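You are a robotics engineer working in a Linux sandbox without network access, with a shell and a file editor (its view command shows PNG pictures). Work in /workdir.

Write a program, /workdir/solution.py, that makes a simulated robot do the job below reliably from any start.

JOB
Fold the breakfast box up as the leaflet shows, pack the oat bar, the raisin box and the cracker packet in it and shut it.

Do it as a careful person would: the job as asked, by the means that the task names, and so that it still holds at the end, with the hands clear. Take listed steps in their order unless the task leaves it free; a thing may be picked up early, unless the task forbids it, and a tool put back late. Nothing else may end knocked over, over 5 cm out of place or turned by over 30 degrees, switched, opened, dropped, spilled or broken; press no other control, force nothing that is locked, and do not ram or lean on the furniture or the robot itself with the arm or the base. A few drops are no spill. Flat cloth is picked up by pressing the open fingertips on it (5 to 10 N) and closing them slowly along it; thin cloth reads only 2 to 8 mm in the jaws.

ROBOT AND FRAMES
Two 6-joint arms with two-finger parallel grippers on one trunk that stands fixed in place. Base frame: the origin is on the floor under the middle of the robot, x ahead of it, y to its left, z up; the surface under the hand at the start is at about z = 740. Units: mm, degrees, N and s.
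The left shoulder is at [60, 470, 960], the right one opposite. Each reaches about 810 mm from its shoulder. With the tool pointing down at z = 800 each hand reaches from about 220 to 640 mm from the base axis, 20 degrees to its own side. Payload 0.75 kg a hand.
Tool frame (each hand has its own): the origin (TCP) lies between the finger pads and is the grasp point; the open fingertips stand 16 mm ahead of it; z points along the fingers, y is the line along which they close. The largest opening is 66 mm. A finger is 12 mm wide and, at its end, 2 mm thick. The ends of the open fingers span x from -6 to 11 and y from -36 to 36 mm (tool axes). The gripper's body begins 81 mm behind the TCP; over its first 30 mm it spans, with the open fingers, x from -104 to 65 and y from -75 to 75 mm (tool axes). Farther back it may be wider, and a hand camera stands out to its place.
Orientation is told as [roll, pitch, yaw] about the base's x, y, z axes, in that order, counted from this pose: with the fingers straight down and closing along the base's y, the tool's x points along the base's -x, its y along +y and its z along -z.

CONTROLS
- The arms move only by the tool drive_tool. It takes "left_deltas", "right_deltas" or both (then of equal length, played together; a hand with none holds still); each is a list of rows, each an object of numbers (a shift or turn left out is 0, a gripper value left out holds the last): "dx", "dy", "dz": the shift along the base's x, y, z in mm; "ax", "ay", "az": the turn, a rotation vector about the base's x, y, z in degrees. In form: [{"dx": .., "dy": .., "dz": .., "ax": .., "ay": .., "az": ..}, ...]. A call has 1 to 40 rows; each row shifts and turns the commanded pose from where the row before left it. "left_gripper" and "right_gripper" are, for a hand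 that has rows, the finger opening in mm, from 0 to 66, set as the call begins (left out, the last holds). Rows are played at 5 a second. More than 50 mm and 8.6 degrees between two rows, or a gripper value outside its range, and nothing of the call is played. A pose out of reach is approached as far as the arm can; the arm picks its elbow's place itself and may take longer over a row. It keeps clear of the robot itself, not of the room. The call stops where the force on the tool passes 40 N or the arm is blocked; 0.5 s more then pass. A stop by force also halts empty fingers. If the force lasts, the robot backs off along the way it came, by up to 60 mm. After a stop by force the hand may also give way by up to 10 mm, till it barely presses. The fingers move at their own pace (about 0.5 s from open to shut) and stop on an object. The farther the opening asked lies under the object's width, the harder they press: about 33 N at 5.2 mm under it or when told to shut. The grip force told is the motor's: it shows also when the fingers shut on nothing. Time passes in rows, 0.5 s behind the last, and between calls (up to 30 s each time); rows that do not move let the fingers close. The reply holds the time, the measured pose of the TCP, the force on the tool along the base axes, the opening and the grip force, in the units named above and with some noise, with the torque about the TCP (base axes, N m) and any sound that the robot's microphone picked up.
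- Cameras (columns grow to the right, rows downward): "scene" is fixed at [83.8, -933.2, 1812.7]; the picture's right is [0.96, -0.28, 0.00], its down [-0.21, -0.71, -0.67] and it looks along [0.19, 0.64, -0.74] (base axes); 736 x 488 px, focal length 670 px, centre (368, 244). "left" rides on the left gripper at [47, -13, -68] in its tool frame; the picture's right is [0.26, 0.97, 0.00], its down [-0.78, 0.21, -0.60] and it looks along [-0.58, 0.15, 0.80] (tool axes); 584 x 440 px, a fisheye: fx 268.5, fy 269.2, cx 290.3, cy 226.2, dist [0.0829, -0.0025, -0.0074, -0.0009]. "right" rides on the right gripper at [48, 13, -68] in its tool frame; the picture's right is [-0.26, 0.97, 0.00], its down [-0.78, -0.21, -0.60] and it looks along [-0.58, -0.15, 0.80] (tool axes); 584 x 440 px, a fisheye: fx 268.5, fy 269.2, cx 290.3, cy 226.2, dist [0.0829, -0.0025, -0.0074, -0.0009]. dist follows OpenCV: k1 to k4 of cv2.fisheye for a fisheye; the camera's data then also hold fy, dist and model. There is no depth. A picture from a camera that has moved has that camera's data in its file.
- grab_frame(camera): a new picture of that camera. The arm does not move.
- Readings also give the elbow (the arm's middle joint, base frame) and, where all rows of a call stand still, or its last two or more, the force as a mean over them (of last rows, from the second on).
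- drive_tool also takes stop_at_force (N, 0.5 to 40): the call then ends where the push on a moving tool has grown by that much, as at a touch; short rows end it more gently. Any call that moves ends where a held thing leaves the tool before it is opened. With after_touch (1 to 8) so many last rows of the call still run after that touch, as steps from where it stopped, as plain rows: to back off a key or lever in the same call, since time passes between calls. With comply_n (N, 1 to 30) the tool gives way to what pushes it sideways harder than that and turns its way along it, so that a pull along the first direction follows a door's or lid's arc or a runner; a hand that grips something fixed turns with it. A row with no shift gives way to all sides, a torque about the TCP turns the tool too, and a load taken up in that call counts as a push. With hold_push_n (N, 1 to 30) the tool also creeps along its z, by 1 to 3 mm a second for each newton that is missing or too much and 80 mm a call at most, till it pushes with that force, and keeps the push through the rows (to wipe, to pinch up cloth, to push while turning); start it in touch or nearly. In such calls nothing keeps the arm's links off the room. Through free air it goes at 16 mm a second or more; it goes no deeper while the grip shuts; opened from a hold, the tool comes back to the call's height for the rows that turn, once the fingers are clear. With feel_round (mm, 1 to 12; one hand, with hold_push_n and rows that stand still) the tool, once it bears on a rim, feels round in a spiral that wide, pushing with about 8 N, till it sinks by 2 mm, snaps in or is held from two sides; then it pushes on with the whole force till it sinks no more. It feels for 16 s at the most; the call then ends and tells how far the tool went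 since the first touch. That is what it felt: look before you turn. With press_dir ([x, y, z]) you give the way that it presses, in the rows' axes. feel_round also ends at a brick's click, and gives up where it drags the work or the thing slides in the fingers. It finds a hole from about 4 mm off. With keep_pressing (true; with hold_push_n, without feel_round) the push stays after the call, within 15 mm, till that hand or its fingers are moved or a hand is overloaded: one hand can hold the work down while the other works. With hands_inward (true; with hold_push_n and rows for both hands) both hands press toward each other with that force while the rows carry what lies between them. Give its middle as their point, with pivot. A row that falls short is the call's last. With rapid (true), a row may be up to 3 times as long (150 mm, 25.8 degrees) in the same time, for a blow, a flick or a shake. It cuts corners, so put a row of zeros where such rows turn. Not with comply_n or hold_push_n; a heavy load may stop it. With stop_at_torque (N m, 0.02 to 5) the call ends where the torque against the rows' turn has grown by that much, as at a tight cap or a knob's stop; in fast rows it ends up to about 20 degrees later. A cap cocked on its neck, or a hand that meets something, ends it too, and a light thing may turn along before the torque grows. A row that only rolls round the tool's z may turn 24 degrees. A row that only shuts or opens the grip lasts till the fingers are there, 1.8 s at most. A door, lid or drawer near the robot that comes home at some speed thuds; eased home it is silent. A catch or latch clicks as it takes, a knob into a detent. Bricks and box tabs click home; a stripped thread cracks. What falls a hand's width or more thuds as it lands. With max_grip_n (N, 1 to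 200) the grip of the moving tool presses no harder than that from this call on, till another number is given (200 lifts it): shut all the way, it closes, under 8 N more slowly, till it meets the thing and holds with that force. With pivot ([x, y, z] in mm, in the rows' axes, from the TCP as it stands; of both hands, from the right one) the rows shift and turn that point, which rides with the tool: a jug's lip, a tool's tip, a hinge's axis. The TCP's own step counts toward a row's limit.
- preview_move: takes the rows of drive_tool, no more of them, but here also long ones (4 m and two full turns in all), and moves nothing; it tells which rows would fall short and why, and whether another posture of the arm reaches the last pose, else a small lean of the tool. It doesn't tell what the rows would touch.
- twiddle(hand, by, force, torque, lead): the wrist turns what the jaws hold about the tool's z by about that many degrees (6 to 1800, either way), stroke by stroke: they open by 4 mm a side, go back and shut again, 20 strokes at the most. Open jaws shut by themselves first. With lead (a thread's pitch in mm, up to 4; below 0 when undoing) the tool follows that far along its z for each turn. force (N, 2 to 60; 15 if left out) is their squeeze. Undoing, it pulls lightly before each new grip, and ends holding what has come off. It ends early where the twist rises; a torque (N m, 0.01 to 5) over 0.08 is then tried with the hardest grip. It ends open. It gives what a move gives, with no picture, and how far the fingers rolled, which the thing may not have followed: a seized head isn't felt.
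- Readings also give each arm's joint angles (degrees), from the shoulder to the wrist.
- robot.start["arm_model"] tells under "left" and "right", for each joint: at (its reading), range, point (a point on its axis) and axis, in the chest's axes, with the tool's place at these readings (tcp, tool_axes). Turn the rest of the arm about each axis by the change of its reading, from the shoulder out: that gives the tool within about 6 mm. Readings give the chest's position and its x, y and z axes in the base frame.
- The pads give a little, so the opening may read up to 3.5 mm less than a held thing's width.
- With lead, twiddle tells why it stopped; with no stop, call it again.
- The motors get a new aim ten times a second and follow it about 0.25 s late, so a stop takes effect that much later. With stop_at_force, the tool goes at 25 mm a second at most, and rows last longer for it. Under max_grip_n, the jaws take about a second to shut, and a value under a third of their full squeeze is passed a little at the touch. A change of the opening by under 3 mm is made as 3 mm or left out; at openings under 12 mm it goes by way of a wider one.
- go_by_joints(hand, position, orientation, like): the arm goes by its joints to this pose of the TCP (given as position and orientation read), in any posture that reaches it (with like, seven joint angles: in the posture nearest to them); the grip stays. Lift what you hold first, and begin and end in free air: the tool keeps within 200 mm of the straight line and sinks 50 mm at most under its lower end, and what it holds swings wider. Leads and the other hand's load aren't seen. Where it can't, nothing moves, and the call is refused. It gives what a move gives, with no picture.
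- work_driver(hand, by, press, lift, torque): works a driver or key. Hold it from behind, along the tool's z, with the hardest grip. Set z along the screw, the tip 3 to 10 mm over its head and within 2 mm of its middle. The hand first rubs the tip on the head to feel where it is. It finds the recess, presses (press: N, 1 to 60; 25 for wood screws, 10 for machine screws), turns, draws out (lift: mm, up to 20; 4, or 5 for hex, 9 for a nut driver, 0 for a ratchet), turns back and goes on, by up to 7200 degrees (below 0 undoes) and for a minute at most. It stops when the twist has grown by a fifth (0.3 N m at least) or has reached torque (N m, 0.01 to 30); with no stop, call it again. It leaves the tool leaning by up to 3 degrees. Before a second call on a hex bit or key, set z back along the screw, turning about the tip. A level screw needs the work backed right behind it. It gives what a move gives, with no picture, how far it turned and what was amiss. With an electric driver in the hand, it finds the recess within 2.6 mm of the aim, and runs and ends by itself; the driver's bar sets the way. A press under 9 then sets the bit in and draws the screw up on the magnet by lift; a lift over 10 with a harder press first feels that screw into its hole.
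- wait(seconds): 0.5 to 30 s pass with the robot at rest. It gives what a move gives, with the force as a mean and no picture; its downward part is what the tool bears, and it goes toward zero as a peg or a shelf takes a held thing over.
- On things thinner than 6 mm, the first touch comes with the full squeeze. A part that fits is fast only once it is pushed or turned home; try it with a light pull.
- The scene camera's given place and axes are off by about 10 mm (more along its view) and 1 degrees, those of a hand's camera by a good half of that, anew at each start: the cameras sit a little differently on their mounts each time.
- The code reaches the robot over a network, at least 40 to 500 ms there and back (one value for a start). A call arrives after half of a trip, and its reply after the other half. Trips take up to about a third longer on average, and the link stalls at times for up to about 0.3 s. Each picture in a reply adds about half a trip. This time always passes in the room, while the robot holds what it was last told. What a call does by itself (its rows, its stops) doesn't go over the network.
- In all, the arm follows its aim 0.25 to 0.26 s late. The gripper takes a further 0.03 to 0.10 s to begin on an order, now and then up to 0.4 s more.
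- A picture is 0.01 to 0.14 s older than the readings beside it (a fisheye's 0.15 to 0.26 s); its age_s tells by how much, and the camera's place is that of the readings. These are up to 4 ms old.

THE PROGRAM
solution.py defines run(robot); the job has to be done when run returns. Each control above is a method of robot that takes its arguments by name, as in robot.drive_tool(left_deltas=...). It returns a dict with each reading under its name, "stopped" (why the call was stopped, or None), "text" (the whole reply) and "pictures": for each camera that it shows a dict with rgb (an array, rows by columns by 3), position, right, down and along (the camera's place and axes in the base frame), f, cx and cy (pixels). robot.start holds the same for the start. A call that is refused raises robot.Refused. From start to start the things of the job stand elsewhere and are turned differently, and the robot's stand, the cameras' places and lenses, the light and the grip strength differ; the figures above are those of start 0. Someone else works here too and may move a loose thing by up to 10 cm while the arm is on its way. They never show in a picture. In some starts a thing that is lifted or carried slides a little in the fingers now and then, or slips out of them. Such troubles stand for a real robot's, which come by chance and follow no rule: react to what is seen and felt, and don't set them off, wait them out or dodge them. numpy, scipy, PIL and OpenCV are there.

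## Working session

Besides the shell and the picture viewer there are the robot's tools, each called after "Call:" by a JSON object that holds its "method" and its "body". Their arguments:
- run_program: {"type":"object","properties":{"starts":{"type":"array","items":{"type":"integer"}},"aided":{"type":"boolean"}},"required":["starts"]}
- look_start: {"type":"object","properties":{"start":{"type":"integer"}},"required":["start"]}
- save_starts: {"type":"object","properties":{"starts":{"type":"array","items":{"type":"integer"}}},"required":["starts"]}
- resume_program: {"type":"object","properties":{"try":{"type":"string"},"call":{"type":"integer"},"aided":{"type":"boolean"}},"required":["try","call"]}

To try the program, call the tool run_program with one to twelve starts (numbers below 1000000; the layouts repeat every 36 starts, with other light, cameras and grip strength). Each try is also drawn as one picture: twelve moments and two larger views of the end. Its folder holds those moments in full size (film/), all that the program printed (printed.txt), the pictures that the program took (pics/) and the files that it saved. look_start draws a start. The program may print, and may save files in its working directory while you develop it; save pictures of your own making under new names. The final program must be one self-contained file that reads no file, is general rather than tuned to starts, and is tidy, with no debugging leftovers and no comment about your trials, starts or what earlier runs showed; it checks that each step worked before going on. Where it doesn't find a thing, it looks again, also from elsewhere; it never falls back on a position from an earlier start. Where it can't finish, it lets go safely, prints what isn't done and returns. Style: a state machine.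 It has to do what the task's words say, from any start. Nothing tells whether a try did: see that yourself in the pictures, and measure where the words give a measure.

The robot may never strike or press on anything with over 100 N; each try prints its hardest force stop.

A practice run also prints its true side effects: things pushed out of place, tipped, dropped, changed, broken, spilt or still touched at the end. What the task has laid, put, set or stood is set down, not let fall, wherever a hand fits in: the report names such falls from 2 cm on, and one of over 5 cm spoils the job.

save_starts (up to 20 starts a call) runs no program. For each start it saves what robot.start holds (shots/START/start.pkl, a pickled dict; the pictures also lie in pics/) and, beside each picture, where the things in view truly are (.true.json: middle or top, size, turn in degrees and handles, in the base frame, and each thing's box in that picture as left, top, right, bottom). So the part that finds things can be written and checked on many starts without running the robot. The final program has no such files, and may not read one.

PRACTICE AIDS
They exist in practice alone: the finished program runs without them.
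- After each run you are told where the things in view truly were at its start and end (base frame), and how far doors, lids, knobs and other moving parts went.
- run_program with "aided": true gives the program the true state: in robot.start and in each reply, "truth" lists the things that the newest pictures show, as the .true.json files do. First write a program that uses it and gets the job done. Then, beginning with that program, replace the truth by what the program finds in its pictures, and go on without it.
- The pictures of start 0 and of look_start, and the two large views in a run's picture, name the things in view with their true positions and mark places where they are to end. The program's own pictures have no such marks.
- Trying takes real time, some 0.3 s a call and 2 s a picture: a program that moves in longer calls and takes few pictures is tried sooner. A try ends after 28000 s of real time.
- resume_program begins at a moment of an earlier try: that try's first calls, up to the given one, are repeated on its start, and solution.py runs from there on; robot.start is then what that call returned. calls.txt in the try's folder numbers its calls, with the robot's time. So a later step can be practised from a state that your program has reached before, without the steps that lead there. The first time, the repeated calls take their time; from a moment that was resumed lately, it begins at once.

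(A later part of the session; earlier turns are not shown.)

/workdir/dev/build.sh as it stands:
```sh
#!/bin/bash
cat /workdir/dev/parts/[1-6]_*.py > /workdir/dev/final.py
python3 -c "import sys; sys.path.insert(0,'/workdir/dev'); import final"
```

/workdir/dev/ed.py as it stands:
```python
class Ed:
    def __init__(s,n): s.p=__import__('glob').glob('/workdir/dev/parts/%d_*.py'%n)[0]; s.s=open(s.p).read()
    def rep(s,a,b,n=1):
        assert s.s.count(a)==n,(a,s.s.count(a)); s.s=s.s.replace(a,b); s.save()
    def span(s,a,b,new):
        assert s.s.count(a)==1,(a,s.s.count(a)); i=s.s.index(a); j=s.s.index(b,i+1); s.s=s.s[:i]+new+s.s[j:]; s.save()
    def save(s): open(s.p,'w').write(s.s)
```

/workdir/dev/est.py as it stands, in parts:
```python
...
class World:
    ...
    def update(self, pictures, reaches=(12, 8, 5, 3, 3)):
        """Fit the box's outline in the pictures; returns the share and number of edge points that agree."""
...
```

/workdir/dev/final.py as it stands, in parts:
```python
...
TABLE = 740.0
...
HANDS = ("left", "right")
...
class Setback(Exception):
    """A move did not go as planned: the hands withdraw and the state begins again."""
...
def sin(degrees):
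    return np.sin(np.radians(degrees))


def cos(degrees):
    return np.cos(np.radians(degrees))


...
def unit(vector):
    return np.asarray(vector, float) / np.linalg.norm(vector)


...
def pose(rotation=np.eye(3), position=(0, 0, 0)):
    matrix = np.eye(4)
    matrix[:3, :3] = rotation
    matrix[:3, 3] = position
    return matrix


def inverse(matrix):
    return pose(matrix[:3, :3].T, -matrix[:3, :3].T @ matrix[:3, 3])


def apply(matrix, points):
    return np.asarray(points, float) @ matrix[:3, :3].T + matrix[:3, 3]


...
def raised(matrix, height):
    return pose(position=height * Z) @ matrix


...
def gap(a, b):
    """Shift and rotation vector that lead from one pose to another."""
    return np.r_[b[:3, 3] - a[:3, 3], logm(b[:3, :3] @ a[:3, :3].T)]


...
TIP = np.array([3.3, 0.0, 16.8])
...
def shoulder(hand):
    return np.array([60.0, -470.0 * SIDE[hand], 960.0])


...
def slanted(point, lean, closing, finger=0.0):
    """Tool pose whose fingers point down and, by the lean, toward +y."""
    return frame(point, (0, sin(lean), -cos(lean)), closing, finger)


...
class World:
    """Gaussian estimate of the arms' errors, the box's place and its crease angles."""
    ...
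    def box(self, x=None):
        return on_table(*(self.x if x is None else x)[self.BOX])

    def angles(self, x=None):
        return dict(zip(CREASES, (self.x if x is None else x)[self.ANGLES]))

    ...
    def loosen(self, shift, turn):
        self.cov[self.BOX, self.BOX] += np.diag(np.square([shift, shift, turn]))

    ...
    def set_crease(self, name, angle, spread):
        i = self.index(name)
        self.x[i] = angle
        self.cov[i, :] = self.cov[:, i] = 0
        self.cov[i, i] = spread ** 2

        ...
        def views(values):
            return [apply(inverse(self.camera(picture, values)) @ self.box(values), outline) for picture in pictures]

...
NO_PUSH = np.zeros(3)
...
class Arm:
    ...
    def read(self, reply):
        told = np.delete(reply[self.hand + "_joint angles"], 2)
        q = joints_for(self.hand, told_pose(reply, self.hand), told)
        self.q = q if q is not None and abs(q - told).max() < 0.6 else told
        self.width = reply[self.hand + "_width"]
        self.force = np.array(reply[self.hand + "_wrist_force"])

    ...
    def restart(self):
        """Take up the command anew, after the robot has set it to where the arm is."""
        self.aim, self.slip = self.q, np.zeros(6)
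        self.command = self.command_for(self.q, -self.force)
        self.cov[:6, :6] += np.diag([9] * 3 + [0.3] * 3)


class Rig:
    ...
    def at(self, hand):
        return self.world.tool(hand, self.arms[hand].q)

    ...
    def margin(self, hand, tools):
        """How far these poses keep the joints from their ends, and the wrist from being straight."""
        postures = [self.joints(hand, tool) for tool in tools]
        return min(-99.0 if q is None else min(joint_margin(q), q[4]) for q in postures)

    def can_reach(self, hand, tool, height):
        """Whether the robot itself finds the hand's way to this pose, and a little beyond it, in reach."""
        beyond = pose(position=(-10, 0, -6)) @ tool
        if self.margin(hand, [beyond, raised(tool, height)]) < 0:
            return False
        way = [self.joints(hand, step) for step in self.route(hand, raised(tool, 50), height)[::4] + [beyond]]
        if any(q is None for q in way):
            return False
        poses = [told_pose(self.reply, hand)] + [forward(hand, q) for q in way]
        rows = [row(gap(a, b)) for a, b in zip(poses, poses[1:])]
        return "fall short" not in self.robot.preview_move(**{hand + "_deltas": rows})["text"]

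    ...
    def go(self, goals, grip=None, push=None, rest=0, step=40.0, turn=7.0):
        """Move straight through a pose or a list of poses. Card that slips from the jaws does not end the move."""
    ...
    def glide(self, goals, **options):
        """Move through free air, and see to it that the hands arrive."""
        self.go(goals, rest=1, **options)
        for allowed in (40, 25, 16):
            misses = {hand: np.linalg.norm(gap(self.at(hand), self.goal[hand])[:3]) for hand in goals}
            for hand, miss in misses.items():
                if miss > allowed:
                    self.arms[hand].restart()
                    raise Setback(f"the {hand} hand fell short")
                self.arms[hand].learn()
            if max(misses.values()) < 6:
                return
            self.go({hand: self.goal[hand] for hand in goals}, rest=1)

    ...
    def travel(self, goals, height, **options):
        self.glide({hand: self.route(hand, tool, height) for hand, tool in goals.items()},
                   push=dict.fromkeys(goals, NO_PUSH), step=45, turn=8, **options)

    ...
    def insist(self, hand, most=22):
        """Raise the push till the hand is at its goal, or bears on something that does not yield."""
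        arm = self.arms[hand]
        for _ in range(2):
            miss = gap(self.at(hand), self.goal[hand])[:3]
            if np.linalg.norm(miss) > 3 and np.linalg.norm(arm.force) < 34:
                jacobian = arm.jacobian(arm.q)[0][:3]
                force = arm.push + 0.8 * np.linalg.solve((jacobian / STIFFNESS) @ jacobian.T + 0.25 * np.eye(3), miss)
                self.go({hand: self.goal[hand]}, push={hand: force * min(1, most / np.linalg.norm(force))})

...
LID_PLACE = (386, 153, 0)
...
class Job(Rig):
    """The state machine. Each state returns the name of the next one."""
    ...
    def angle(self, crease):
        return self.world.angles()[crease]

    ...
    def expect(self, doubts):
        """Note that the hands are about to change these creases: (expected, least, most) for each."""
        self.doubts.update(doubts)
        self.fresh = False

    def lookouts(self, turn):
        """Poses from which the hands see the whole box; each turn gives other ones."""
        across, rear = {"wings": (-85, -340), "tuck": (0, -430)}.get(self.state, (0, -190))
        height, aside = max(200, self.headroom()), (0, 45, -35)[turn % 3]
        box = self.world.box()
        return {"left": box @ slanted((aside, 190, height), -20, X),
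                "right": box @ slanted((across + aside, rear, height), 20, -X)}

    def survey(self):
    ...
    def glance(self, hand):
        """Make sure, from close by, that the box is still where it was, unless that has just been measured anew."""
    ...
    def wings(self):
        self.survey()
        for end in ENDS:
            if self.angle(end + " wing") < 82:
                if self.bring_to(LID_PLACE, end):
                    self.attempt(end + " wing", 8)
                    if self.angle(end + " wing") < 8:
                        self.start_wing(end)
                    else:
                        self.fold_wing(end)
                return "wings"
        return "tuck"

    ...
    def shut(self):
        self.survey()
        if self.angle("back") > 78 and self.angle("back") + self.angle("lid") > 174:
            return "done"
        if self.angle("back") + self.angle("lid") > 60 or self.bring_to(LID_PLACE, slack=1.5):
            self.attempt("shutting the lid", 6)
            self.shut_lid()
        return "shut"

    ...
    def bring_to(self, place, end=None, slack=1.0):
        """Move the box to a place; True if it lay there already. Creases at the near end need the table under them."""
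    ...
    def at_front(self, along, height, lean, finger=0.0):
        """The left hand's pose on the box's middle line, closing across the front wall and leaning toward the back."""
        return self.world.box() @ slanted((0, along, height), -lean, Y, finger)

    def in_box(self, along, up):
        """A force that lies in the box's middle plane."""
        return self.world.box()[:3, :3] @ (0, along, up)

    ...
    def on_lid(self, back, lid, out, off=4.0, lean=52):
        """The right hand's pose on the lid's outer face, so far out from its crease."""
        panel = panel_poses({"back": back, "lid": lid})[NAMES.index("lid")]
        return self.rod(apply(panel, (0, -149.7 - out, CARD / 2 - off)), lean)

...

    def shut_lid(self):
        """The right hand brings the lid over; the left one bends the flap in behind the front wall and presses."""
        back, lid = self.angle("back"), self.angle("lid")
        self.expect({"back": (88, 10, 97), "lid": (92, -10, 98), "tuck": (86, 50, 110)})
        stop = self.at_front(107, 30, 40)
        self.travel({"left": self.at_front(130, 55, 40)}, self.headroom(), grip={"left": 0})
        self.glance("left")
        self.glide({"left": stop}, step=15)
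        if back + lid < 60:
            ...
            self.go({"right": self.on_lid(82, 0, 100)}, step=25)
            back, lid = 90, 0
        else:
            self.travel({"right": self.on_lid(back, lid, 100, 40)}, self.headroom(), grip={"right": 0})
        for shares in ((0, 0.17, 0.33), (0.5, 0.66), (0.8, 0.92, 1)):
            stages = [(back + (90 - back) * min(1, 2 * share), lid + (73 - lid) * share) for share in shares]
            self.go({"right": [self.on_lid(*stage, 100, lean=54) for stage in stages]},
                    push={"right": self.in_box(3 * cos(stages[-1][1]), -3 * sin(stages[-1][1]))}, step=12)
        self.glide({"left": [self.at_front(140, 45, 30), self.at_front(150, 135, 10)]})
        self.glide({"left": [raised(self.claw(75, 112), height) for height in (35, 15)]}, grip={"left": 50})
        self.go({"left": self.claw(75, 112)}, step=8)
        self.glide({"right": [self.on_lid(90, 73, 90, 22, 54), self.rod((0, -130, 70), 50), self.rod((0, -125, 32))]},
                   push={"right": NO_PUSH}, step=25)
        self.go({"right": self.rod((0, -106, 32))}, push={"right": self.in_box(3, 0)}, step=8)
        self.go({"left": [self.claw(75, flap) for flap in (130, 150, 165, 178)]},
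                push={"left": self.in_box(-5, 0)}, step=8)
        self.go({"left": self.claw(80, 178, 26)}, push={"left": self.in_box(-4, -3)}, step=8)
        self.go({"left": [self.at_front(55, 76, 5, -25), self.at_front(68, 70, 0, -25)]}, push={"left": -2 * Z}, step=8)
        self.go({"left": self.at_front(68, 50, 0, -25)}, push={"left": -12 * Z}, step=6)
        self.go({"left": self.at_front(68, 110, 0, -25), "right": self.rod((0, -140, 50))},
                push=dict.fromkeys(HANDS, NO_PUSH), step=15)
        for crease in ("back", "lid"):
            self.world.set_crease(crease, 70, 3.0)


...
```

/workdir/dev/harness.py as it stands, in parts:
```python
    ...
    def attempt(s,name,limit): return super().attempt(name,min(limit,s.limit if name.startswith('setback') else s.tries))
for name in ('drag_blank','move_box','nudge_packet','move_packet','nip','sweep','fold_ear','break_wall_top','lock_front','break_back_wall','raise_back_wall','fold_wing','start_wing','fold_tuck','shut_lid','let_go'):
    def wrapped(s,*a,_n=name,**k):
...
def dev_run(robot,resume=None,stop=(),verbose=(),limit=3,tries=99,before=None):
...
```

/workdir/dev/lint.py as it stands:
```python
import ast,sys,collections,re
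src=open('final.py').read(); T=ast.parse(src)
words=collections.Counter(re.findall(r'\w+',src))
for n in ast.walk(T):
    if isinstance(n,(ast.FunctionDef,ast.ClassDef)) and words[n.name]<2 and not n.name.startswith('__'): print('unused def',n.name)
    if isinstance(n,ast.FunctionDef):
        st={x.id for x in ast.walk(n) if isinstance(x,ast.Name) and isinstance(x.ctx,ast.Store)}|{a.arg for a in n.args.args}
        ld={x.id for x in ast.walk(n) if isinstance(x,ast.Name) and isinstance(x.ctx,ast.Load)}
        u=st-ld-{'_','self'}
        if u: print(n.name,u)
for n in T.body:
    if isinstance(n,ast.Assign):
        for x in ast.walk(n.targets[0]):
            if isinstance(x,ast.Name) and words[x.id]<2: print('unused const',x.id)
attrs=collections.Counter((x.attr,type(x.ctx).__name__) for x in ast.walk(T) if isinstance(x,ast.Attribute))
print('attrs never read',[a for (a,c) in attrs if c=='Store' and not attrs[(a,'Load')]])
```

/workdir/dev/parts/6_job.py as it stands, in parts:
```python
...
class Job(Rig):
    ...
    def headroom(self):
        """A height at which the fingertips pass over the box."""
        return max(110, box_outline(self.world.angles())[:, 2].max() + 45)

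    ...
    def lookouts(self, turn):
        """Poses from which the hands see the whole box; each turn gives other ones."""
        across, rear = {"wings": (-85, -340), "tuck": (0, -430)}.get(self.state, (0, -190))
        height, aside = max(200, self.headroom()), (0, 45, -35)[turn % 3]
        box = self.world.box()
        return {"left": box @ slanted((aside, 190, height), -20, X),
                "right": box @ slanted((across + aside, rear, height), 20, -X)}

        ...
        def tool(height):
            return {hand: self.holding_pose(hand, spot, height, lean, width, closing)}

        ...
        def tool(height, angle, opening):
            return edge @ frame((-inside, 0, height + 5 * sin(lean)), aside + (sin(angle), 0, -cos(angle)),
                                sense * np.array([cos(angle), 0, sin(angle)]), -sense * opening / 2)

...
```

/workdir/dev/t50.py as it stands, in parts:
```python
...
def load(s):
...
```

```bash
cd /workdir; cat dev/parts/3_vis.py dev/parts/4_est.py
```

```text
# ---------------------------------------------------------------- pictures

MOUNT = {hand: pose(Rotation.from_matrix([[-0.257 * s, -0.776, -0.577],
                                          [0.966, -0.206 * s, -0.153 * s],
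                                          [0.0, -0.597, 0.802]]).as_matrix(), (47.3, 11.8 * s, -68.3))
         for hand, s in SIDE.items()}
# The table's near edge may lie anywhere in this range of x.
NEAR_STRIP = np.arange(240, 321, 5)


class Picture:
    """A hand camera's picture, with its lens, its colours and the arm's joint readings."""

    def __init__(self, data, hand, joints, opening):
        self.hand, self.joints = hand, joints
        self.focal = np.array([data["f"], data.get("fy", data["f"])], float)
        self.centre = np.array([data["cx"], data["cy"]], float)
        self.dist = data["dist"]
        smooth = cv2.GaussianBlur(np.asarray(data["rgb"], np.float32), (0, 0), 0.8)
        self.size = np.array(smooth.shape[1::-1])
        self.light = smooth.mean(2)
        bright = np.percentile(self.light, 90)
        self.dark = 0.27 * bright
        red, yellow = np.moveaxis(np.log((smooth[..., :2] + 4) / (smooth[..., 1:] + 4)), 2, 0)
        # The glossy roots of the fingers are not dark, so they are told by where they lie.
        fingers = self.on_plane(MOUNT[hand], 0, TIP[0])
        self.gripper = (fingers[..., 2] < 2) & (abs(fingers[..., 1]) > opening / 2 - 6)
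        table = (self.light > 2 * self.dark) & (abs(red) < 0.4) & (yellow > -0.25) & ~self.gripper
        table &= red + yellow < np.percentile((red + yellow)[table], 4) + 0.2
        self.red, self.yellow = red - np.median(red[table]), yellow - np.median(yellow[table])
        tint = self.red + self.yellow
        self.brown = tint - 0.26 * np.maximum(0, np.log(bright / (self.light + 4)))
        coloured = np.any([packet.colour(self.red, self.yellow) > 2 for packet in PACKETS.values()], 0)
        self.hidden = (self.light < self.dark) & (tint < 0.55) | (self.light < 9) | self.gripper
        self.hidden |= cv2.dilate(coloured.astype(np.uint8), np.ones((5, 5))) > 0
        shade = np.log(self.light + 6)
        # The room's floor has nearly the card's colour, but it is paler.
        pale = shade - np.median(shade[table]) - 1.5 * (tint - 0.5)
        off_table = self.on_plane(forward(hand, joints) @ MOUNT[hand], 2, TABLE)[..., 0] < NEAR_STRIP[-1]
        most = np.where(off_table, np.clip((-0.17 - pale) / 0.12, -0.3, 1), 1)
        self.tan, self.card = (halved(np.clip((self.brown - 0.23) / 0.12, -1, top) * ~self.hidden) for top in (1, most))
        slope = np.hypot(cv2.Sobel(shade, -1, 1, 0), cv2.Sobel(shade, -1, 0, 1)) / 8
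        near_hidden = cv2.dilate(self.hidden.astype(np.uint8), np.ones((5, 5))) > 0
        self.lines = cv2.GaussianBlur((np.minimum(slope / 0.08, 1) - 0.4) * ~near_hidden, (0, 0), 1.2)

    def on_plane(self, camera, axis, level):
        """For each pixel, the point where its ray comes down on a plane across this axis."""
        columns, rows = self.size
        ways = self.rays(np.mgrid[2:columns:4, 2:rows:4].T) @ camera[:3, :3].T
        points = camera[:3, 3] + ways * (level - camera[axis, 3]) / np.minimum(ways[..., [axis]], -1e-3)
        return cv2.resize(points, (columns, rows), interpolation=cv2.INTER_NEAREST)

    def discount_floor(self, camera, edge):
        """Count everything tan as card, save what is seen beyond a table's edge at this x."""
        beyond = halved(self.on_plane(camera, 2, TABLE)[..., 0]) < edge
        self.card = np.where(beyond, np.minimum(self.tan, 0), self.tan)

    def bend(self, angle):
        k, square = self.dist, angle ** 2
        return 1 + square * (k[0] + square * (k[1] + square * (k[2] + square * k[3])))

    def project(self, points):
        """Pixels of points given in the camera's frame."""
        radius = np.hypot(points[..., 0], points[..., 1]) + 1e-9
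        angle = np.minimum(np.arctan2(radius, points[..., 2]), 1.5)
        return points[..., :2] * (angle * self.bend(angle) / radius)[..., None] * self.focal + self.centre

    def rays(self, pixels):
        """Unit rays through pixels, in the camera's frame."""
        flat = (np.asarray(pixels, float) - self.centre) / self.focal
        angle = bent = np.linalg.norm(flat, axis=-1) + 1e-9
        for _ in range(8):
            angle = bent / self.bend(angle)
        return np.concatenate([flat * (np.sin(angle) / bent)[..., None], np.cos(angle)[..., None]], -1)


def halved(image):
    return cv2.resize(image.astype(np.float32), None, fx=0.5, fy=0.5, interpolation=cv2.INTER_AREA)


def sample(image, pixels, outside=0.0):
    pixels = pixels.astype(np.float32)
    return cv2.remap(image.astype(np.float32), pixels[..., 0], pixels[..., 1], cv2.INTER_LINEAR,
                     borderMode=cv2.BORDER_CONSTANT, borderValue=outside)


def bare_table(picture, camera, box_poses):
    """For each x of the near strip, how many more points beside the box show the table's top than the floor."""
    grid = np.stack(np.broadcast_arrays(NEAR_STRIP[:, None], np.arange(-100, 360, 10), TABLE), -1)
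    pixels = picture.project(apply(inverse(camera), grid))
    beside = np.isinf(first_hit(box_poses, camera[:3, 3], grid.reshape(-1, 3))).reshape(len(grid), -1)
    return (np.sign(0.2 - sample(picture.brown, pixels)) * beside * (sample(picture.hidden, pixels, 1.0) < 0.5)).sum(1)


def covered(evidence, outlines):
    """Sum of the evidence that lies under any of the outlines."""
    canvas = np.zeros(evidence.shape, np.uint8)
    for outline in outlines:
        cv2.fillPoly(canvas, [np.round(outline * 16).astype(np.int32)], 1, shift=4)
    return cv2.mean(evidence, canvas)[0] * cv2.countNonZero(canvas)


def card_covered(picture, points):
    """How well the box's outline, given in the camera's frame, covers the card in the picture."""
    return covered(picture.card, np.split(picture.project(points) / 2 - 0.25, OUTLINE_STARTS))


def rim_shown(picture, camera, angles, name):
    """How well lines in the picture follow the raised edges of a panel, for a camera in the box frame."""
    poses, index = panel_poses(angles), NAMES.index(name)
    points = apply(poses[index], RIM_POINT[RIM_PANEL == index] + Z * CARD / 2)
    seen = (points[:, 2] > 15) & (first_hit(poses, camera[:3, 3], points) > 0.98)
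    lines = sample(picture.lines, picture.project(apply(inverse(camera), points))[None])[0]
    # The rim of a panel that is seen edge-on cannot be told from its crease.
    face_on = abs(unit(points.mean(0) - camera[:3, 3]) @ poses[index][:3, 2])
    return float(np.minimum(lines, 2 * face_on) @ seen)


def silhouette(picture, camera, angles):
    """Rim points that a camera in the box frame sees against the table: panel, point, pixel, outward normal."""
    poses = panel_poses(angles)
    each, eye, to_camera = poses[RIM_PANEL], camera[:3, 3], inverse(camera)
    out, face = np.einsum("nij,nj->ni", each[:, :3, :3], RIM_OUT), each[:, :3, 2]
    to_eye = eye - carry(each, RIM_POINT + Z * CARD / 2)
    distance = np.linalg.norm(to_eye, axis=1)
    upper = ((to_eye * face).sum(1) > 0) != ((to_eye * out).sum(1) > 0)
    points = RIM_POINT + np.outer(upper, Z * CARD)
    place = carry(each, points)
    pixels = picture.project(apply(to_camera, place))
    along = picture.project(apply(to_camera, place + np.cross(face, out))) - pixels
    normals = np.stack([along[:, 1], -along[:, 0]], 1) / (np.linalg.norm(along, axis=1)[:, None] + 1e-9)
    within = picture.project(apply(to_camera, carry(each, RIM_POINT - 3 * RIM_OUT + Z * CARD / 2)))
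    normals *= np.sign(((pixels - within) * normals).sum(1))[:, None]
    keep = (pixels > 6).all(1) & (pixels < picture.size - 6).all(1) & (apply(to_camera, place)[:, 2] > 20)
    keep &= first_hit(poses, eye, place) > 1 - 4.0 / distance
    for offset in (5.0, 2.0):
        keep &= np.isinf(first_hit(poses, eye, eye + picture.rays(pixels + offset * normals) @ camera[:3, :3].T))
    return RIM_PANEL[keep], points[keep], pixels[keep], normals[keep]


def find_edges(picture, camera, angles, reach, panels):
    """Match the silhouette of these panels in the picture: panel, point, found pixel, normal."""
    seen = silhouette(picture, camera, angles)
    wanted = np.isin(seen[0], [NAMES.index(name) for name in panels])
    panel, points, pixels, normals = (part[wanted] for part in seen)
    if not len(panel):
        return panel, points, pixels, normals
    steps = np.arange(-reach - 4, reach + 4.01, 0.5)
    line = pixels[:, None] + steps[None, :, None] * normals[:, None]
    clear = cv2.dilate(sample(picture.hidden, line, 1.0), np.ones((1, 17))) < 0.5
    kernel = np.array([[1, 1, 1, 1, 1, 0.5, 0, -0.5, -1, -1, -1, -1, -1]], np.float32) / 5.5
    fall = cv2.filter2D(sample(np.minimum(picture.brown, 0.7), line), -1, kernel)
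    rise = -cv2.filter2D(np.log(sample(picture.light, line) + 4), -1, kernel)
    score = np.where(clear & (fall > 0.08), fall + 0.3 * np.clip(rise, -0.2, 0.8), 0)
    score[:, :8] = score[:, -8:] = 0
    best = np.argmax(score * (1 - 0.4 * (steps / (reach + 4)) ** 2), 1).clip(1, len(steps) - 2)
    before, peak, after = (score[np.arange(len(best)), best + k] for k in (-1, 0, 1))
    good = (peak > 0.15) & (before > 0) & (after > 0)
    shift = steps[best] + 0.5 * np.clip(0.5 * (before - after) / np.minimum(before - 2 * peak + after, -1e-4), -1, 1)
    return panel[good], points[good], (pixels + shift[:, None] * normals)[good], normals[good]


def edge_errors(picture, camera, angles, edges):
    panel, points, pixels, normals = edges
    seen = picture.project(apply(inverse(camera), carry(panel_poses(angles)[panel], points)))
    return ((seen - pixels) * normals).sum(1)


# ---------------------------------------------------------------- the packets
# A packet's berth lies in the box frame. Along one long side its print has a plain band, white (1) or dark (-1).
# Its colour is told from log(red / green) and log(green / blue): 1 and more where a pixel has some of it.

Packet = namedtuple("Packet", "length width height berth band colour")
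PACKETS = {
    "oat bar": Packet(105, 36, 20, (0, -52, 0), 1, lambda red, yellow: np.minimum(-red / 0.15, yellow / 0.06)),
    "raisin box": Packet(62, 42, 19, (38, 25, 90), 1, lambda red, yellow: np.minimum(red / 0.05, -yellow / 0.17)),
    "cracker packet": Packet(85, 50, 20, (-31, 30, 90), -1, lambda red, yellow: np.minimum.reduce(
        [(yellow - 2.6 * red) / 0.25, yellow / 0.35, (red + 0.2) / 0.05])),
}
PLAIN_BAND = 0.21


def coloured_faces(packet, eye):
    """Outlines of the packet's coloured faces that an eye in the packet's frame sees."""
    x, y, z = packet.length / 2, packet.width / 2, packet.height
    band, near_x, near_y = y - PLAIN_BAND * packet.width, np.copysign(x, eye[0]), np.copysign(y, eye[1])
    faces = [[(-x, -y, z), (x, -y, z), (x, band, z), (-x, band, z)]]
    if abs(eye[0]) > x:
        faces.append([(near_x, -y, 0), (near_x, y, 0), (near_x, y, z), (near_x, -y, z)])
    if abs(eye[1]) > y:
        faces.append([(-x, near_y, 0), (x, near_y, 0), (x, near_y, z), (-x, near_y, z)])
    return np.linspace(faces, np.roll(faces, -1, 1), 3, endpoint=False, axis=2).reshape(len(faces), -1, 3)


def print_shown(picture, camera, packet, place):
    """How much the picture looks like the packet's plain band and its large lettering where those would lie."""
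    points = [[(along * packet.length, across * packet.width, packet.height) for along in np.linspace(-0.3, 0.3, 40)]
              for across in (0.41, 0.12 * packet.band, 0.2 * packet.band)]
    shade = np.log(6 + sample(picture.light, picture.project(apply(inverse(camera) @ on_table(*place), points)), 100.0))
    return packet.band * np.median(shade[0]) + 3 * shade[1:].std(1).mean()


def find_packet(picture, camera, packet):
    """The packet's place on the table and how well it fits there (1 at best, 0 if it is not seen)."""
    colour = packet.colour(picture.red, picture.yellow) * (picture.light > 10) * ~picture.gripper
    mask = cv2.morphologyEx((colour > 1).astype(np.uint8), cv2.MORPH_OPEN, np.ones((2, 2)))
    mask = cv2.morphologyEx(mask, cv2.MORPH_CLOSE, np.ones((3, 3)))
    unknown = picture.gripper | (picture.light < 0.5 * picture.dark)
    evidence = np.where(mask, 1, np.where(unknown, -0.2, -0.7)).astype(np.float32)
    joined, found = cv2.dilate(mask, np.ones((9, 9))), []
    for contour in cv2.findContours(joined, cv2.RETR_EXTERNAL, cv2.CHAIN_APPROX_SIMPLE)[0]:
        blob = cv2.drawContours(np.zeros_like(mask), [contour], 0, 1, -1) * mask > 0
        if (colour[blob] > 2).sum() < 60:
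            continue
        rays = picture.rays(hull(np.argwhere(blob)[:, ::-1])) @ camera[:3, :3].T
        if rays[:, 2].max() > -0.3:
            continue
        flat = camera[:2, 3] + rays[:, :2] * ((TABLE + packet.height / 2 - camera[2, 3]) / rays[:, 2:])
        middle, sides, yaw = cv2.minAreaRect(flat.astype(np.float32))
        if not 0.4 < sides[0] * sides[1] / (packet.length * packet.width) < 3:
            continue

        def score(place):
            seen_from = inverse(on_table(*place)) @ camera
            faces = coloured_faces(packet, seen_from[:3, 3])
            return covered(evidence, picture.project(apply(inverse(seen_from), faces))) / blob.sum()

        fits = [climb(score, (*middle, yaw + turn), (4, 4, 8), 3) for turn in (0, 90, 180, 270)]
        found.append(max(fits, key=lambda fit: fit[1] + 0.15 * print_shown(picture, camera, packet, fit[0])))
    return max(found, key=lambda entry: entry[1], default=(None, 0.0))


# ---------------------------------------------------------------- the estimate

SEEN_AGAINST_CARD = [name for name in CREASES if name.endswith((" ear", "tuck"))]


class World:
    """Gaussian estimate of the arms' errors, the box's place and its crease angles."""

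    # For each arm: its base, its joints' zeros, their sag under gravity and its camera's mount.
    ARM_SPREAD = [4, 4, 4, 0.4, 0.4, 0.4] + [1.5, 1, 1, 4, 3, 3] + [0.4, 0.4] + [5, 5, 5, 0.7, 0.7, 0.7]
    PICTURE_SPREAD = [0.5, 0.5, 0.5, 0.12, 0.12, 0.12]
    ARM = {"left": slice(0, 20), "right": slice(20, 40)}
    BOX, ANGLES = slice(40, 43), slice(43, 43 + len(CREASES))

    def __init__(self):
        spread = self.ARM_SPREAD * 2 + [100, 100, 20] + [0.05] * len(CREASES)
        self.x = np.zeros(len(spread))
        self.cov = np.diag(np.square(spread, dtype=float))

    def place(self):
        return self.x[self.BOX].copy()

    def box(self, x=None):
        return on_table(*(self.x if x is None else x)[self.BOX])

    def angles(self, x=None):
        return dict(zip(CREASES, (self.x if x is None else x)[self.ANGLES]))

    def index(self, crease):
        return self.ANGLES.start + CREASES.index(crease)

    def arm_error(self, hand, q, x):
        error = x[self.ARM[hand]]
        base = pose(position=shoulder(hand)) @ twist(error[:6]) @ pose(position=-shoulder(hand))
        return base, error[6:12] + np.r_[0, error[12:14], 0, 0, 0] * weight_torques(hand, q)

    def tool(self, hand, q, x=None):
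        """True pose of the tool at these joint readings."""
        base, offsets = self.arm_error(hand, q, self.x if x is None else x)
        return base @ forward(hand, q + offsets)

    def readings_for(self, hand, tool, near):
        """Joint readings at which the tool truly has this pose; None out of reach."""
        base, offsets = self.arm_error(hand, near, self.x)
        q = joints_for(hand, inverse(base) @ tool, near + offsets)
        return None if q is None else q - self.arm_error(hand, q, self.x)[1]

    def camera(self, picture, x=None):
        x = self.x if x is None else x
        return self.tool(picture.hand, picture.joints, x) @ MOUNT[picture.hand] @ twist(x[self.ARM[picture.hand]][14:])

    def loosen(self, shift, turn):
        self.cov[self.BOX, self.BOX] += np.diag(np.square([shift, shift, turn]))

    def loose_creases(self):
        return [name for name in CREASES if self.cov[self.index(name), self.index(name)] > 0.01]

    def set_crease(self, name, angle, spread):
        i = self.index(name)
        self.x[i] = angle
        self.cov[i, :] = self.cov[:, i] = 0
        self.cov[i, i] = spread ** 2

    def coverage(self, pictures):
        """A function that tells how well the box, at a place and with an outline, covers the card seen."""
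        views = [(picture, inverse(self.camera(picture))) for picture in pictures]
        return lambda place, outline: sum(card_covered(picture, apply(to_camera @ on_table(*place), outline))
                                          for picture, to_camera in views)

    def search(self, pictures, middle, span):
        """The best place for the box within a span (x, y, yaw) round the middle."""
        coverage, outline = self.coverage(pictures), box_outline(self.angles())
        grid = middle + span * np.mgrid[-1:1:5j, -1:1:7j, -1:1:5j].reshape(3, -1).T
        starts = sorted(grid, key=lambda place: -coverage(place, outline))[:4]
        fits = [climb(lambda place: coverage(place, outline), start, (24, 24, 6), 3) for start in starts]
        return max(fits, key=lambda fit: fit[1])[0]

    def sketch(self, pictures, doubts):
        """Rough place of the box; each crease in doubt (expected, least, most) is set to its best angle."""
        coverage, place, angles = self.coverage(pictures), self.place(), self.angles()
        angles.update({name: doubt[0] for name, doubt in doubts.items()})
        cameras = [self.camera(picture) for picture in pictures]

        def support(name, angle):
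            tried, surprise = {**angles, name: angle}, abs(angle - doubts[name][0])
            value = coverage(place, box_outline(tried))
            if name not in SEEN_AGAINST_CARD:
                return value - 0.2 * surprise
            return value - surprise + 25 * sum(rim_shown(picture, inverse(on_table(*place)) @ camera, tried, name)
                                               for picture, camera in zip(pictures, cameras))

        for _ in range(2 if doubts else 1):
            outline = box_outline(angles)
            place = climb(lambda at: coverage(at, outline) - 0.1 * np.abs(at - self.place()) @ (4, 4, 12),
                          place, (12, 12, 4), 3)[0]
            for name, (_, least, most) in doubts.items():
                tried = np.arange(least, most + 1.0, 3.0)
                for _ in range(2):
                    angles[name] = max(tried, key=lambda angle: support(name, angle))
                    tried = angles[name] + np.array([-1.5, -0.75, 0, 0.75, 1.5])
        for name in doubts:
            self.set_crease(name, angles[name], 1.0 if name in SEEN_AGAINST_CARD else 6.0)
        return place

    def align(self, pictures, x):
        """Change the unknowns, in the ways that show most, till the box's outline covers the card seen."""
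        outline = box_outline(self.angles())

        def views(values):
            return [apply(inverse(self.camera(picture, values)) @ self.box(values), outline) for picture in pictures]

        def pixels(values):
            return np.vstack([picture.project(view) for picture, view in zip(pictures, views(values))])

        root, here, count = np.linalg.cholesky(self.cov), pixels(x), 6 * len(pictures)
        inside = ((here > 0) & (here < pictures[0].size)).all(1)
        slopes = [(pixels(x + 0.01 * column) - here)[inside].ravel() / 0.01 for column in root.T]
        ways, gains, _ = np.linalg.svd(slopes, full_matrices=False)
        ways, steps = root @ ways[:, :count], np.minimum(1.5, 6 * np.sqrt(inside.sum()) / gains[:count])
        change, _ = climb(lambda z: sum(map(card_covered, pictures, views(x + ways @ z))) - 10 * z @ z,
                          np.zeros(count), steps, 2)
        return x + ways @ change

    def edge_slopes(self, pictures, k, x, reach, panels):
        """Errors of the edges matched in picture k, and their slopes along the unknowns."""
        picture, own = pictures[k], slice(len(self.x) + 6 * k, len(self.x) + 6 * k + 6)

        def view(values):
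            return inverse(self.box(values)) @ self.camera(picture, values) @ twist(values[own])

        camera, angles, small = view(x), self.angles(x), 0.01
        edges = find_edges(picture, camera, angles, reach, panels)
        errors = edge_errors(picture, camera, angles, edges)
        by_camera = np.column_stack([edge_errors(picture, camera @ twist(small * axis), angles, edges) - errors
                                     for axis in np.eye(6)]) / small
        slopes = np.zeros((len(errors), len(x)))
        for i in np.r_[self.ARM[picture.hand], self.BOX, own]:
            change = inverse(camera) @ view(x + small * np.eye(len(x))[i])
            slopes[:, i] = by_camera @ np.r_[change[:3, 3], logm(change[:3, :3])] / small
        for name in self.loose_creases():
            turned = {**angles, name: angles[name] + small}
            slopes[:, self.index(name)] = (edge_errors(picture, camera, turned, edges) - errors) / small
        return errors, slopes

    def refine(self, pictures, start, panels):
        """Fit the box's edges, from a start. The fit is kept, and True returned, if enough edges agree."""
        count, wobble = len(self.x), np.tile(self.PICTURE_SPREAD, len(pictures))
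        prior = np.diag(np.r_[np.zeros(count), wobble ** -2.0])
        prior[:count, :count] = np.linalg.inv(self.cov)
        mean, x = np.r_[self.x, 0 * wobble], np.r_[start, 0 * wobble]
        for reach in (12, 8, 5, 3, 3):
            errors, slopes = map(np.concatenate, zip(*[self.edge_slopes(pictures, k, x, reach, panels)
                                                       for k in range(len(pictures))]))
            step, scale = np.zeros(len(x)), reach / 4
            for _ in range(6):
                weight = 1 / (1 + ((errors + slopes @ step) / scale) ** 2) / max(scale, 1.2) ** 2
                normal = slopes.T @ (slopes * weight[:, None]) + prior
                step = -np.linalg.solve(normal, slopes.T @ (weight * errors) + prior @ (x - mean))
            x = x + step
        agreeing = (np.abs(errors + slopes @ step) < 1.2).sum()
        if agreeing < max(20, 0.6 * len(errors)):
            return False
        self.x, self.cov = x[:count], np.linalg.inv(normal)[:count, :count]
        return True

    def observe(self, pictures, doubts=None, panels=NAMES):
        """Bring the estimate in line with new pictures; False if the box is not made out in them."""
        place = self.sketch(pictures, doubts or {})
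        moved = np.abs(place - self.place()) / (1, 1, 0.25)
        if moved.max() > 12:
            self.loosen(moved.max(), moved.max() / 4)
        start = self.x.copy()
        start[self.BOX] = place
        return self.refine(pictures, start if self.loose_creases() else self.align(pictures, start), panels)
```

```bash
cd /workdir; ls runs | tail -22; ls runs/117_start25/*.pkl | grep step | tail -8; ls runs/116_start25; cat runs/116_start25/printed.txt | head -30; sed -n 300,330p dev/parts/6_job.py
```

```text
111_start8
112_start18
113_start13
113_start3
113_start6
114_start6
115_start0
115_start14
116_start20
116_start21
116_start22
116_start23
116_start24
116_start25
117_start23
117_start24
117_start25
118_start25
119_start25
120_start25
121_start25
122_start25
runs/117_start25/step_539.pkl
runs/117_start25/step_553.pkl
runs/117_start25/step_556.pkl
runs/117_start25/step_571.pkl
runs/117_start25/step_589.pkl
runs/117_start25/step_609.pkl
runs/117_start25/step_612.pkl
runs/117_start25/step_632.pkl
calls.txt
film
film.png
pics
printed.txt
solution.py
Setback at shutting the lid: stopped in row 2 (left hand): the arm was blocked (hand on something outside); the commanded pose is now the measured one
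Setback at shutting the lid: stopped in row 13 (right hand): the force on the tool passed its limit at 40 N (the readings are from after the stop); the commanded pose is now the measured one
Setback at shutting the lid: the right hand cannot reach its goal
Setback at shutting the lid: the right hand cannot reach its goal
Setback at shutting the lid: the right hand cannot reach its goal
Setback at shutting the lid: the right hand cannot reach its goal
Setback at shutting the lid: the right hand cannot reach its goal
Setback at shutting the lid: the right hand cannot reach its goal
Gave up (setbacks at shutting the lid: 8 tries). Not done: shutting the lid.
                        self.start_wing(end)
                    else:
                        self.fold_wing(end)
                return "wings"
        return "tuck"

    def tuck(self):
        self.survey()
        if self.angle("back") < 12:
            return "back_wall"
        if self.angle("tuck") > 40:
            return "pack"
        if self.bring_to(LID_PLACE):
            self.attempt("the lid's flap", 6)
            self.fold_tuck()
        return "tuck"

    def pack(self):
        self.survey()
        for name in PACKETS:
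            if name in self.fallen or not self.is_packed(name):
                self.attempt("packing the " + name, 8)
                self.seek_packet(name)
                berth = raised(on_table(*self.berth(name)), CARD)
                if not self.is_packed(name) or name in self.fallen and self.plan_grasp(name, berth):
                    self.move_packet(name, berth)
                else:
                    self.fallen.discard(name)
                self.fresh = False
                return "pack"
        return "shut"
```

```bash
cd /workdir; sed -n 608,660p runs/116_start25/calls.txt | cut -c1-260
```

```text
608 1062.9 s drive_tool
609 1063.9 s drive_tool
610 1065.3 s drive_tool
611 1068.4 s drive_tool
612 1068.5 s grab_frame
613 1073.2 s drive_tool
614 1073.3 s grab_frame
615 1073.5 s grab_frame
616 1077.8 s drive_tool
617 1078.0 s grab_frame
618 1079.5 s drive_tool
619 1083.7 s drive_tool
620 1085.5 s drive_tool
621 1088.2 s drive_tool
622 1089.6 s drive_tool
623 1091.4 s drive_tool
624 1093.0 s drive_tool
625 1094.6 s drive_tool
626 1096.4 s drive_tool
627 1097.8 s drive_tool
628 1098.8 s drive_tool
629 1099.8 s drive_tool
630 1101.3 s drive_tool
631 1102.3 s drive_tool
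632 1103.6 s drive_tool
633 1104.6 s drive_tool
634 1106.2 s drive_tool
635 1111.9 s drive_tool
636 1112.0 s grab_frame
637 1112.2 s grab_frame
638 1118.0 s drive_tool
639 1118.1 s grab_frame
640 1119.7 s drive_tool
641 1123.3 s drive_tool
642 1126.4 s drive_tool
643 1127.4 s drive_tool
644 1130.9 s drive_tool
645 1131.9 s drive_tool
646 1134.1 s drive_tool
647 1135.1 s drive_tool
648 1136.5 s drive_tool
649 1137.6 s drive_tool
650 1138.8 s drive_tool
651 1139.8 s drive_tool
652 1141.3 s drive_tool
653 1142.3 s drive_tool
654 1143.5 s drive_tool
655 1144.6 s drive_tool
656 1145.8 s drive_tool
657 1146.8 s drive_tool
658 1148.0 s drive_tool
659 1149.2 s drive_tool
660 1150.7 s drive_tool
```

```bash
cd /workdir; bash dev/build.sh; cat > dev/t60.py <<'E'
import sys,pickle; sys.path.insert(0,'/workdir/dev')
from harness import *
d,n,T=pickle.load(open('/workdir/runs/117_start25/step_612.pkl','rb'))
J=Job.__new__(Job); J.__dict__.update(d); print(J.state, J.world.place(), J.world.angles())
for place in [(386,153,0),(434,230,0),(434,230,15),(434,230,-15),(400,200,0)]:
  for back,lid in ((20,0),(58,27),(58,-10),(88,50),(50,50),(88,92)):
    J.world.x[World.BOX]=place; J.world.set_crease('back',back,1); J.world.set_crease('lid',lid,1)
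    h=J.headroom()
    J.goal['right']=J.world.tool('right',np.array([40.2,35.3,59.9,53.7,52.8,-74.2]))
    up=raised(J.goal['right'],max(0,TABLE+h-apply(J.goal['right'],TIP)[2]))
    print(place,back,lid,'h%.0f'%h,'up',J.margin('right',[up]),[[round(J.margin(hd,[t])) for hd,t in J.lookouts(k).items()] for k in range(3)])
E
python3 dev/t60.py
```

```text
shut [385.83947962 164.00049588  -0.71194302] {'front': np.float64(89.5), 'top': np.float64(80.5), 'inner': np.float64(99.0), 'back': np.float64(21.92551878294834), 'lid': np.float64(-3.2672994540029645), 'tuck': np.float64(61.510213616271244), 'near side': np.float64(93.01514349270455), 'near front ear': np.float64(89.36527808545561), 'near back ear': np.float64(88.16970649843962), 'near wing': np.float64(91.53047215231297), 'far side': np.float64(91.01586649159542), 'far front ear': np.float64(89.55983386919198), 'far back ear': np.float64(87.5196038026441), 'far wing': np.float64(98.3097758873948)}
(386, 153, 0) 20 0 h168 up 34.700842103000475 [[62, 43], [59, 36], [57, 48]]
(386, 153, 0) 58 27 h302 up 34.95136561299191 [[44, 40], [42, 32], [44, 45]]
(386, 153, 0) 58 -10 h269 up 34.700842103000475 [[49, 44], [48, 35], [50, 49]]
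(386, 153, 0) 88 50 h224 up 34.700842103000475 [[57, 44], [55, 36], [58, 48]]
(386, 153, 0) 50 50 h287 up 34.72620551987712 [[46, 44], [44, 34], [47, 48]]
(386, 153, 0) 88 92 h110 up 34.700842103000475 [[62, 43], [59, 36], [57, 48]]
(434, 230, 0) 20 0 h168 up 34.700842103000475 [[55, -99], [53, -99], [57, 25]]
(434, 230, 0) 58 27 h302 up 34.95136561299191 [[38, -99], [35, -99], [39, -99]]
(434, 230, 0) 58 -10 h269 up 34.700842103000475 [[44, -99], [41, -99], [45, -99]]
(434, 230, 0) 88 50 h224 up 34.700842103000475 [[51, -99], [49, -99], [53, 24]]
(434, 230, 0) 50 50 h287 up 34.72620551987712 [[40, -99], [38, -99], [42, -99]]
(434, 230, 0) 88 92 h110 up 34.700842103000475 [[55, -99], [53, -99], [57, 25]]
(434, 230, 15) 20 0 h168 up 34.700842103000475 [[59, -99], [61, -99], [53, -99]]
(434, 230, 15) 58 27 h302 up 34.95136561299191 [[45, -99], [44, -99], [45, -99]]
(434, 230, 15) 58 -10 h269 up 34.700842103000475 [[51, -99], [49, -99], [51, -99]]
(434, 230, 15) 88 50 h224 up 34.700842103000475 [[59, -99], [57, -99], [56, -99]]
(434, 230, 15) 50 50 h287 up 34.72620551987712 [[48, -99], [46, -99], [48, -99]]
(434, 230, 15) 88 92 h110 up 34.700842103000475 [[59, -99], [61, -99], [53, -99]]
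(434, 230, -15) 20 0 h168 up 34.700842103000475 [[46, 29], [42, 24], [48, 32]]
(434, 230, -15) 58 27 h302 up 34.95136561299191 [[29, -99], [24, -99], [31, 16]]
(434, 230, -15) 58 -10 h269 up 34.700842103000475 [[35, 25], [30, -99], [37, 30]]
(434, 230, -15) 88 50 h224 up 34.700842103000475 [[42, 29], [38, 22], [44, 32]]
(434, 230, -15) 50 50 h287 up 34.72620551987712 [[31, -99], [27, -99], [34, 28]]
(434, 230, -15) 88 92 h110 up 34.700842103000475 [[46, 29], [42, 24], [48, 32]]
(400, 200, 0) 20 0 h168 up 34.700842103000475 [[59, 32], [56, 22], [59, 38]]
(400, 200, 0) 58 27 h302 up 34.95136561299191 [[41, 17], [39, -99], [41, 36]]
(400, 200, 0) 58 -10 h269 up 34.700842103000475 [[46, 31], [45, -99], [47, 38]]
(400, 200, 0) 88 50 h224 up 34.700842103000475 [[54, 32], [52, 20], [55, 38]]
(400, 200, 0) 50 50 h287 up 34.72620551987712 [[43, 28], [42, -99], [44, 37]]
(400, 200, 0) 88 92 h110 up 34.700842103000475 [[59, 32], [56, 22], [59, 38]]
```

```bash
cd /workdir/dev; python3 - <<'E'
from ed import Ed
e=Ed(5)
e.rep('''    def can_reach(self, hand, tool, height):''','''    def within_reach(self, hand, tool):
        """The pose, drawn toward the hand's shoulder as far as the arm needs to reach it with ease."""
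        step = pose(position=20 * unit((shoulder(hand) - tool[:3, 3]) * (1, 1, 0)))
        for _ in range(12):
            if self.margin(hand, [tool, inverse(step) @ tool]) > 5:
                break
            tool = step @ tool
        return tool

    def miss(self, hand):
        """The shift that the hand still lacks to its goal."""
        return gap(self.at(hand), self.goal[hand])[:3]

    def can_reach(self, hand, tool, height):''')
e.rep("misses = {hand: np.linalg.norm(gap(self.at(hand), self.goal[hand])[:3]) for hand in goals}","misses = {hand: np.linalg.norm(self.miss(hand)) for hand in goals}")
e.rep("miss = gap(self.at(hand), self.goal[hand])[:3]\n            if","miss = self.miss(hand)\n            if")
e=Ed(6)
e.rep('''        box = self.world.box()
        return {"left": box @ slanted((aside, 190, height), -20, X),
                "right": box @ slanted((across + aside, rear, height), 20, -X)}
''','''        views = {"left": slanted((aside, 190, height), -20, X), "right": slanted((across + aside, rear, height), 20, -X)}
        return {hand: self.within_reach(hand, self.world.box() @ view) for hand, view in views.items()}
''')
e.rep('''            if self.angle(end + " wing") < 82:
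''','''            if self.angle(end + " wing") < (94 if self.attempts[end + " wing"] < 4 else 82):
''')
e.rep('''        if self.angle("back") + self.angle("lid") > 60 or self.bring_to(LID_PLACE, slack=1.5):
''','''        lid_up = self.angle("back") + self.angle("lid")
        if lid_up > 115 or self.bring_to(LID_PLACE, slack=2.5 if lid_up > 60 else 1.5):
''')
e.span('''    def shut_lid(self):''','''        self.glide({"left": [self.at_front(140, 45, 30)''','''    def bring_lid_over(self):
        """The right hand swings the lid over the tray, while the left one keeps the box from sliding."""
        back, lid = self.angle("back"), self.angle("lid")
        self.expect({"back": (back, 0, 97), "lid": (lid + 15, -10, 98)})
        self.travel({"left": self.at_front(130, 55, 40)}, self.headroom(), grip={"left": 0})
        self.glance("left")
        self.glide({"left": self.at_front(107, 30, 40)}, step=15)
        if back + lid < 60:
            self.travel({"right": self.on_lid(back - 8, lid, 250)}, self.headroom(), grip={"right": 0})
            self.glide({"right": self.on_lid(back - 5, lid, 178)}, step=15)
            self.go({"right": [self.on_lid(angle, 0, 178) for angle in np.linspace(back + lid, 80, 10)]})
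            self.go({"right": self.on_lid(82, 0, 100)}, step=25)
            back, lid = 90, 0
        else:
            self.travel({"right": self.on_lid(back, lid, 100, 40)}, self.headroom(), grip={"right": 0})
        for crease in ("back", "lid"):
            self.world.set_crease(crease, 65, 3.0)
        for shares in ((0, 0.17, 0.33), (0.5, 0.66), (0.8, 0.92, 1)):
            stages = [(back + (90 - back) * min(1, 2 * share), lid + (73 - lid) * share) for share in shares]
            self.go({"right": [self.on_lid(*stage, 100, lean=54) for stage in stages]},
                    push={"right": self.in_box(3 * cos(stages[-1][1]), -3 * sin(stages[-1][1]))}, step=12)
            if np.linalg.norm(self.miss("right")) > 14:
                way = [self.on_lid(80, 0, 100)] + [self.on_lid(angle, 0, 178) for angle in np.linspace(70, 20, 6)]
                self.go({"right": way + [self.on_lid(14, 0, 250)]}, push={"right": NO_PUSH}, step=25)
                raise Setback("the lid does not pass into the tray")

    def tuck_in(self):
        """The left hand bends the flap in behind the front wall and presses the lid down; the right one backs it."""
        self.expect({"back": (88, 10, 97), "lid": (92, -10, 98), "tuck": (86, 50, 110)})
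''')
e.rep('''                push=dict.fromkeys(HANDS, NO_PUSH), step=15)
        for crease in ("back", "lid"):
            self.world.set_crease(crease, 70, 3.0)
''','''                push=dict.fromkeys(HANDS, NO_PUSH), step=15)
''')
e.rep('''            self.shut_lid()
''','''            self.bring_lid_over()
            self.tuck_in()
''')
E
sed -i "s/'fold_tuck','shut_lid'/'fold_tuck','bring_lid_over','tuck_in'/" harness.py; bash build.sh; awk 'length>120' final.py; python3 lint.py; python3 t60.py | cut -c1-150 | sed -n 8,20p
```

```text
        views = {"left": slanted((aside, 190, height), -20, X), "right": slanted((across + aside, rear, height), 20, -X)}
attrs never read []
(434, 230, 0) 20 0 h168 up 34.700842103000475 [[55, 31], [53, 28], [57, 25]]
(434, 230, 0) 58 27 h302 up 34.95136561299191 [[38, 39], [35, 36], [39, 40]]
(434, 230, 0) 58 -10 h269 up 34.700842103000475 [[44, 36], [41, 32], [45, 36]]
(434, 230, 0) 88 50 h224 up 34.700842103000475 [[51, 31], [49, 27], [53, 32]]
(434, 230, 0) 50 50 h287 up 34.72620551987712 [[40, 35], [38, 38], [42, 35]]
(434, 230, 0) 88 92 h110 up 34.700842103000475 [[55, 31], [53, 28], [57, 25]]
(434, 230, 15) 20 0 h168 up 34.700842103000475 [[59, 27], [61, 27], [53, 30]]
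(434, 230, 15) 58 27 h302 up 34.95136561299191 [[45, 31], [44, 30], [45, 34]]
(434, 230, 15) 58 -10 h269 up 34.700842103000475 [[51, 31], [49, 32], [51, 35]]
(434, 230, 15) 88 50 h224 up 34.700842103000475 [[59, 33], [57, 33], [56, 30]]
(434, 230, 15) 50 50 h287 up 34.72620551987712 [[48, 35], [46, 34], [48, 33]]
(434, 230, 15) 88 92 h110 up 34.700842103000475 [[59, 27], [61, 27], [53, 30]]
(434, 230, -15) 20 0 h168 up 34.700842103000475 [[46, 29], [42, 30], [48, 32]]
```

```bash
cd /workdir/dev; python3 - <<'E'
from ed import Ed
e=Ed(6)
e.rep('''        views = {"left": slanted((aside, 190, height), -20, X), "right": slanted((across + aside, rear, height), 20, -X)}
''','''        views = {"left": slanted((aside, 190, height), -20, X),
                 "right": slanted((across + aside, rear, height), 20, -X)}
''')
E
bash build.sh; cat > /workdir/solution.py <<'E'
import sys; sys.path.insert(0,'/workdir/dev')
from harness import *
def before(J):
    J.reply=J.robot.start
    for h,a in J.arms.items():
        a.read(J.robot.start); a.force=0*a.force; a.restart(); J.goal[h]=J.at(h)
    J.fresh=False; J.world.loosen(10,3); J.expect({'near wing':(88,60,110)})
def run(robot): dev_run(robot,resume='117_start25/step_612.pkl',stop=['none'],verbose=['bring_lid_over'],before=before,limit=4)
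E
```

```text
(no output)
```

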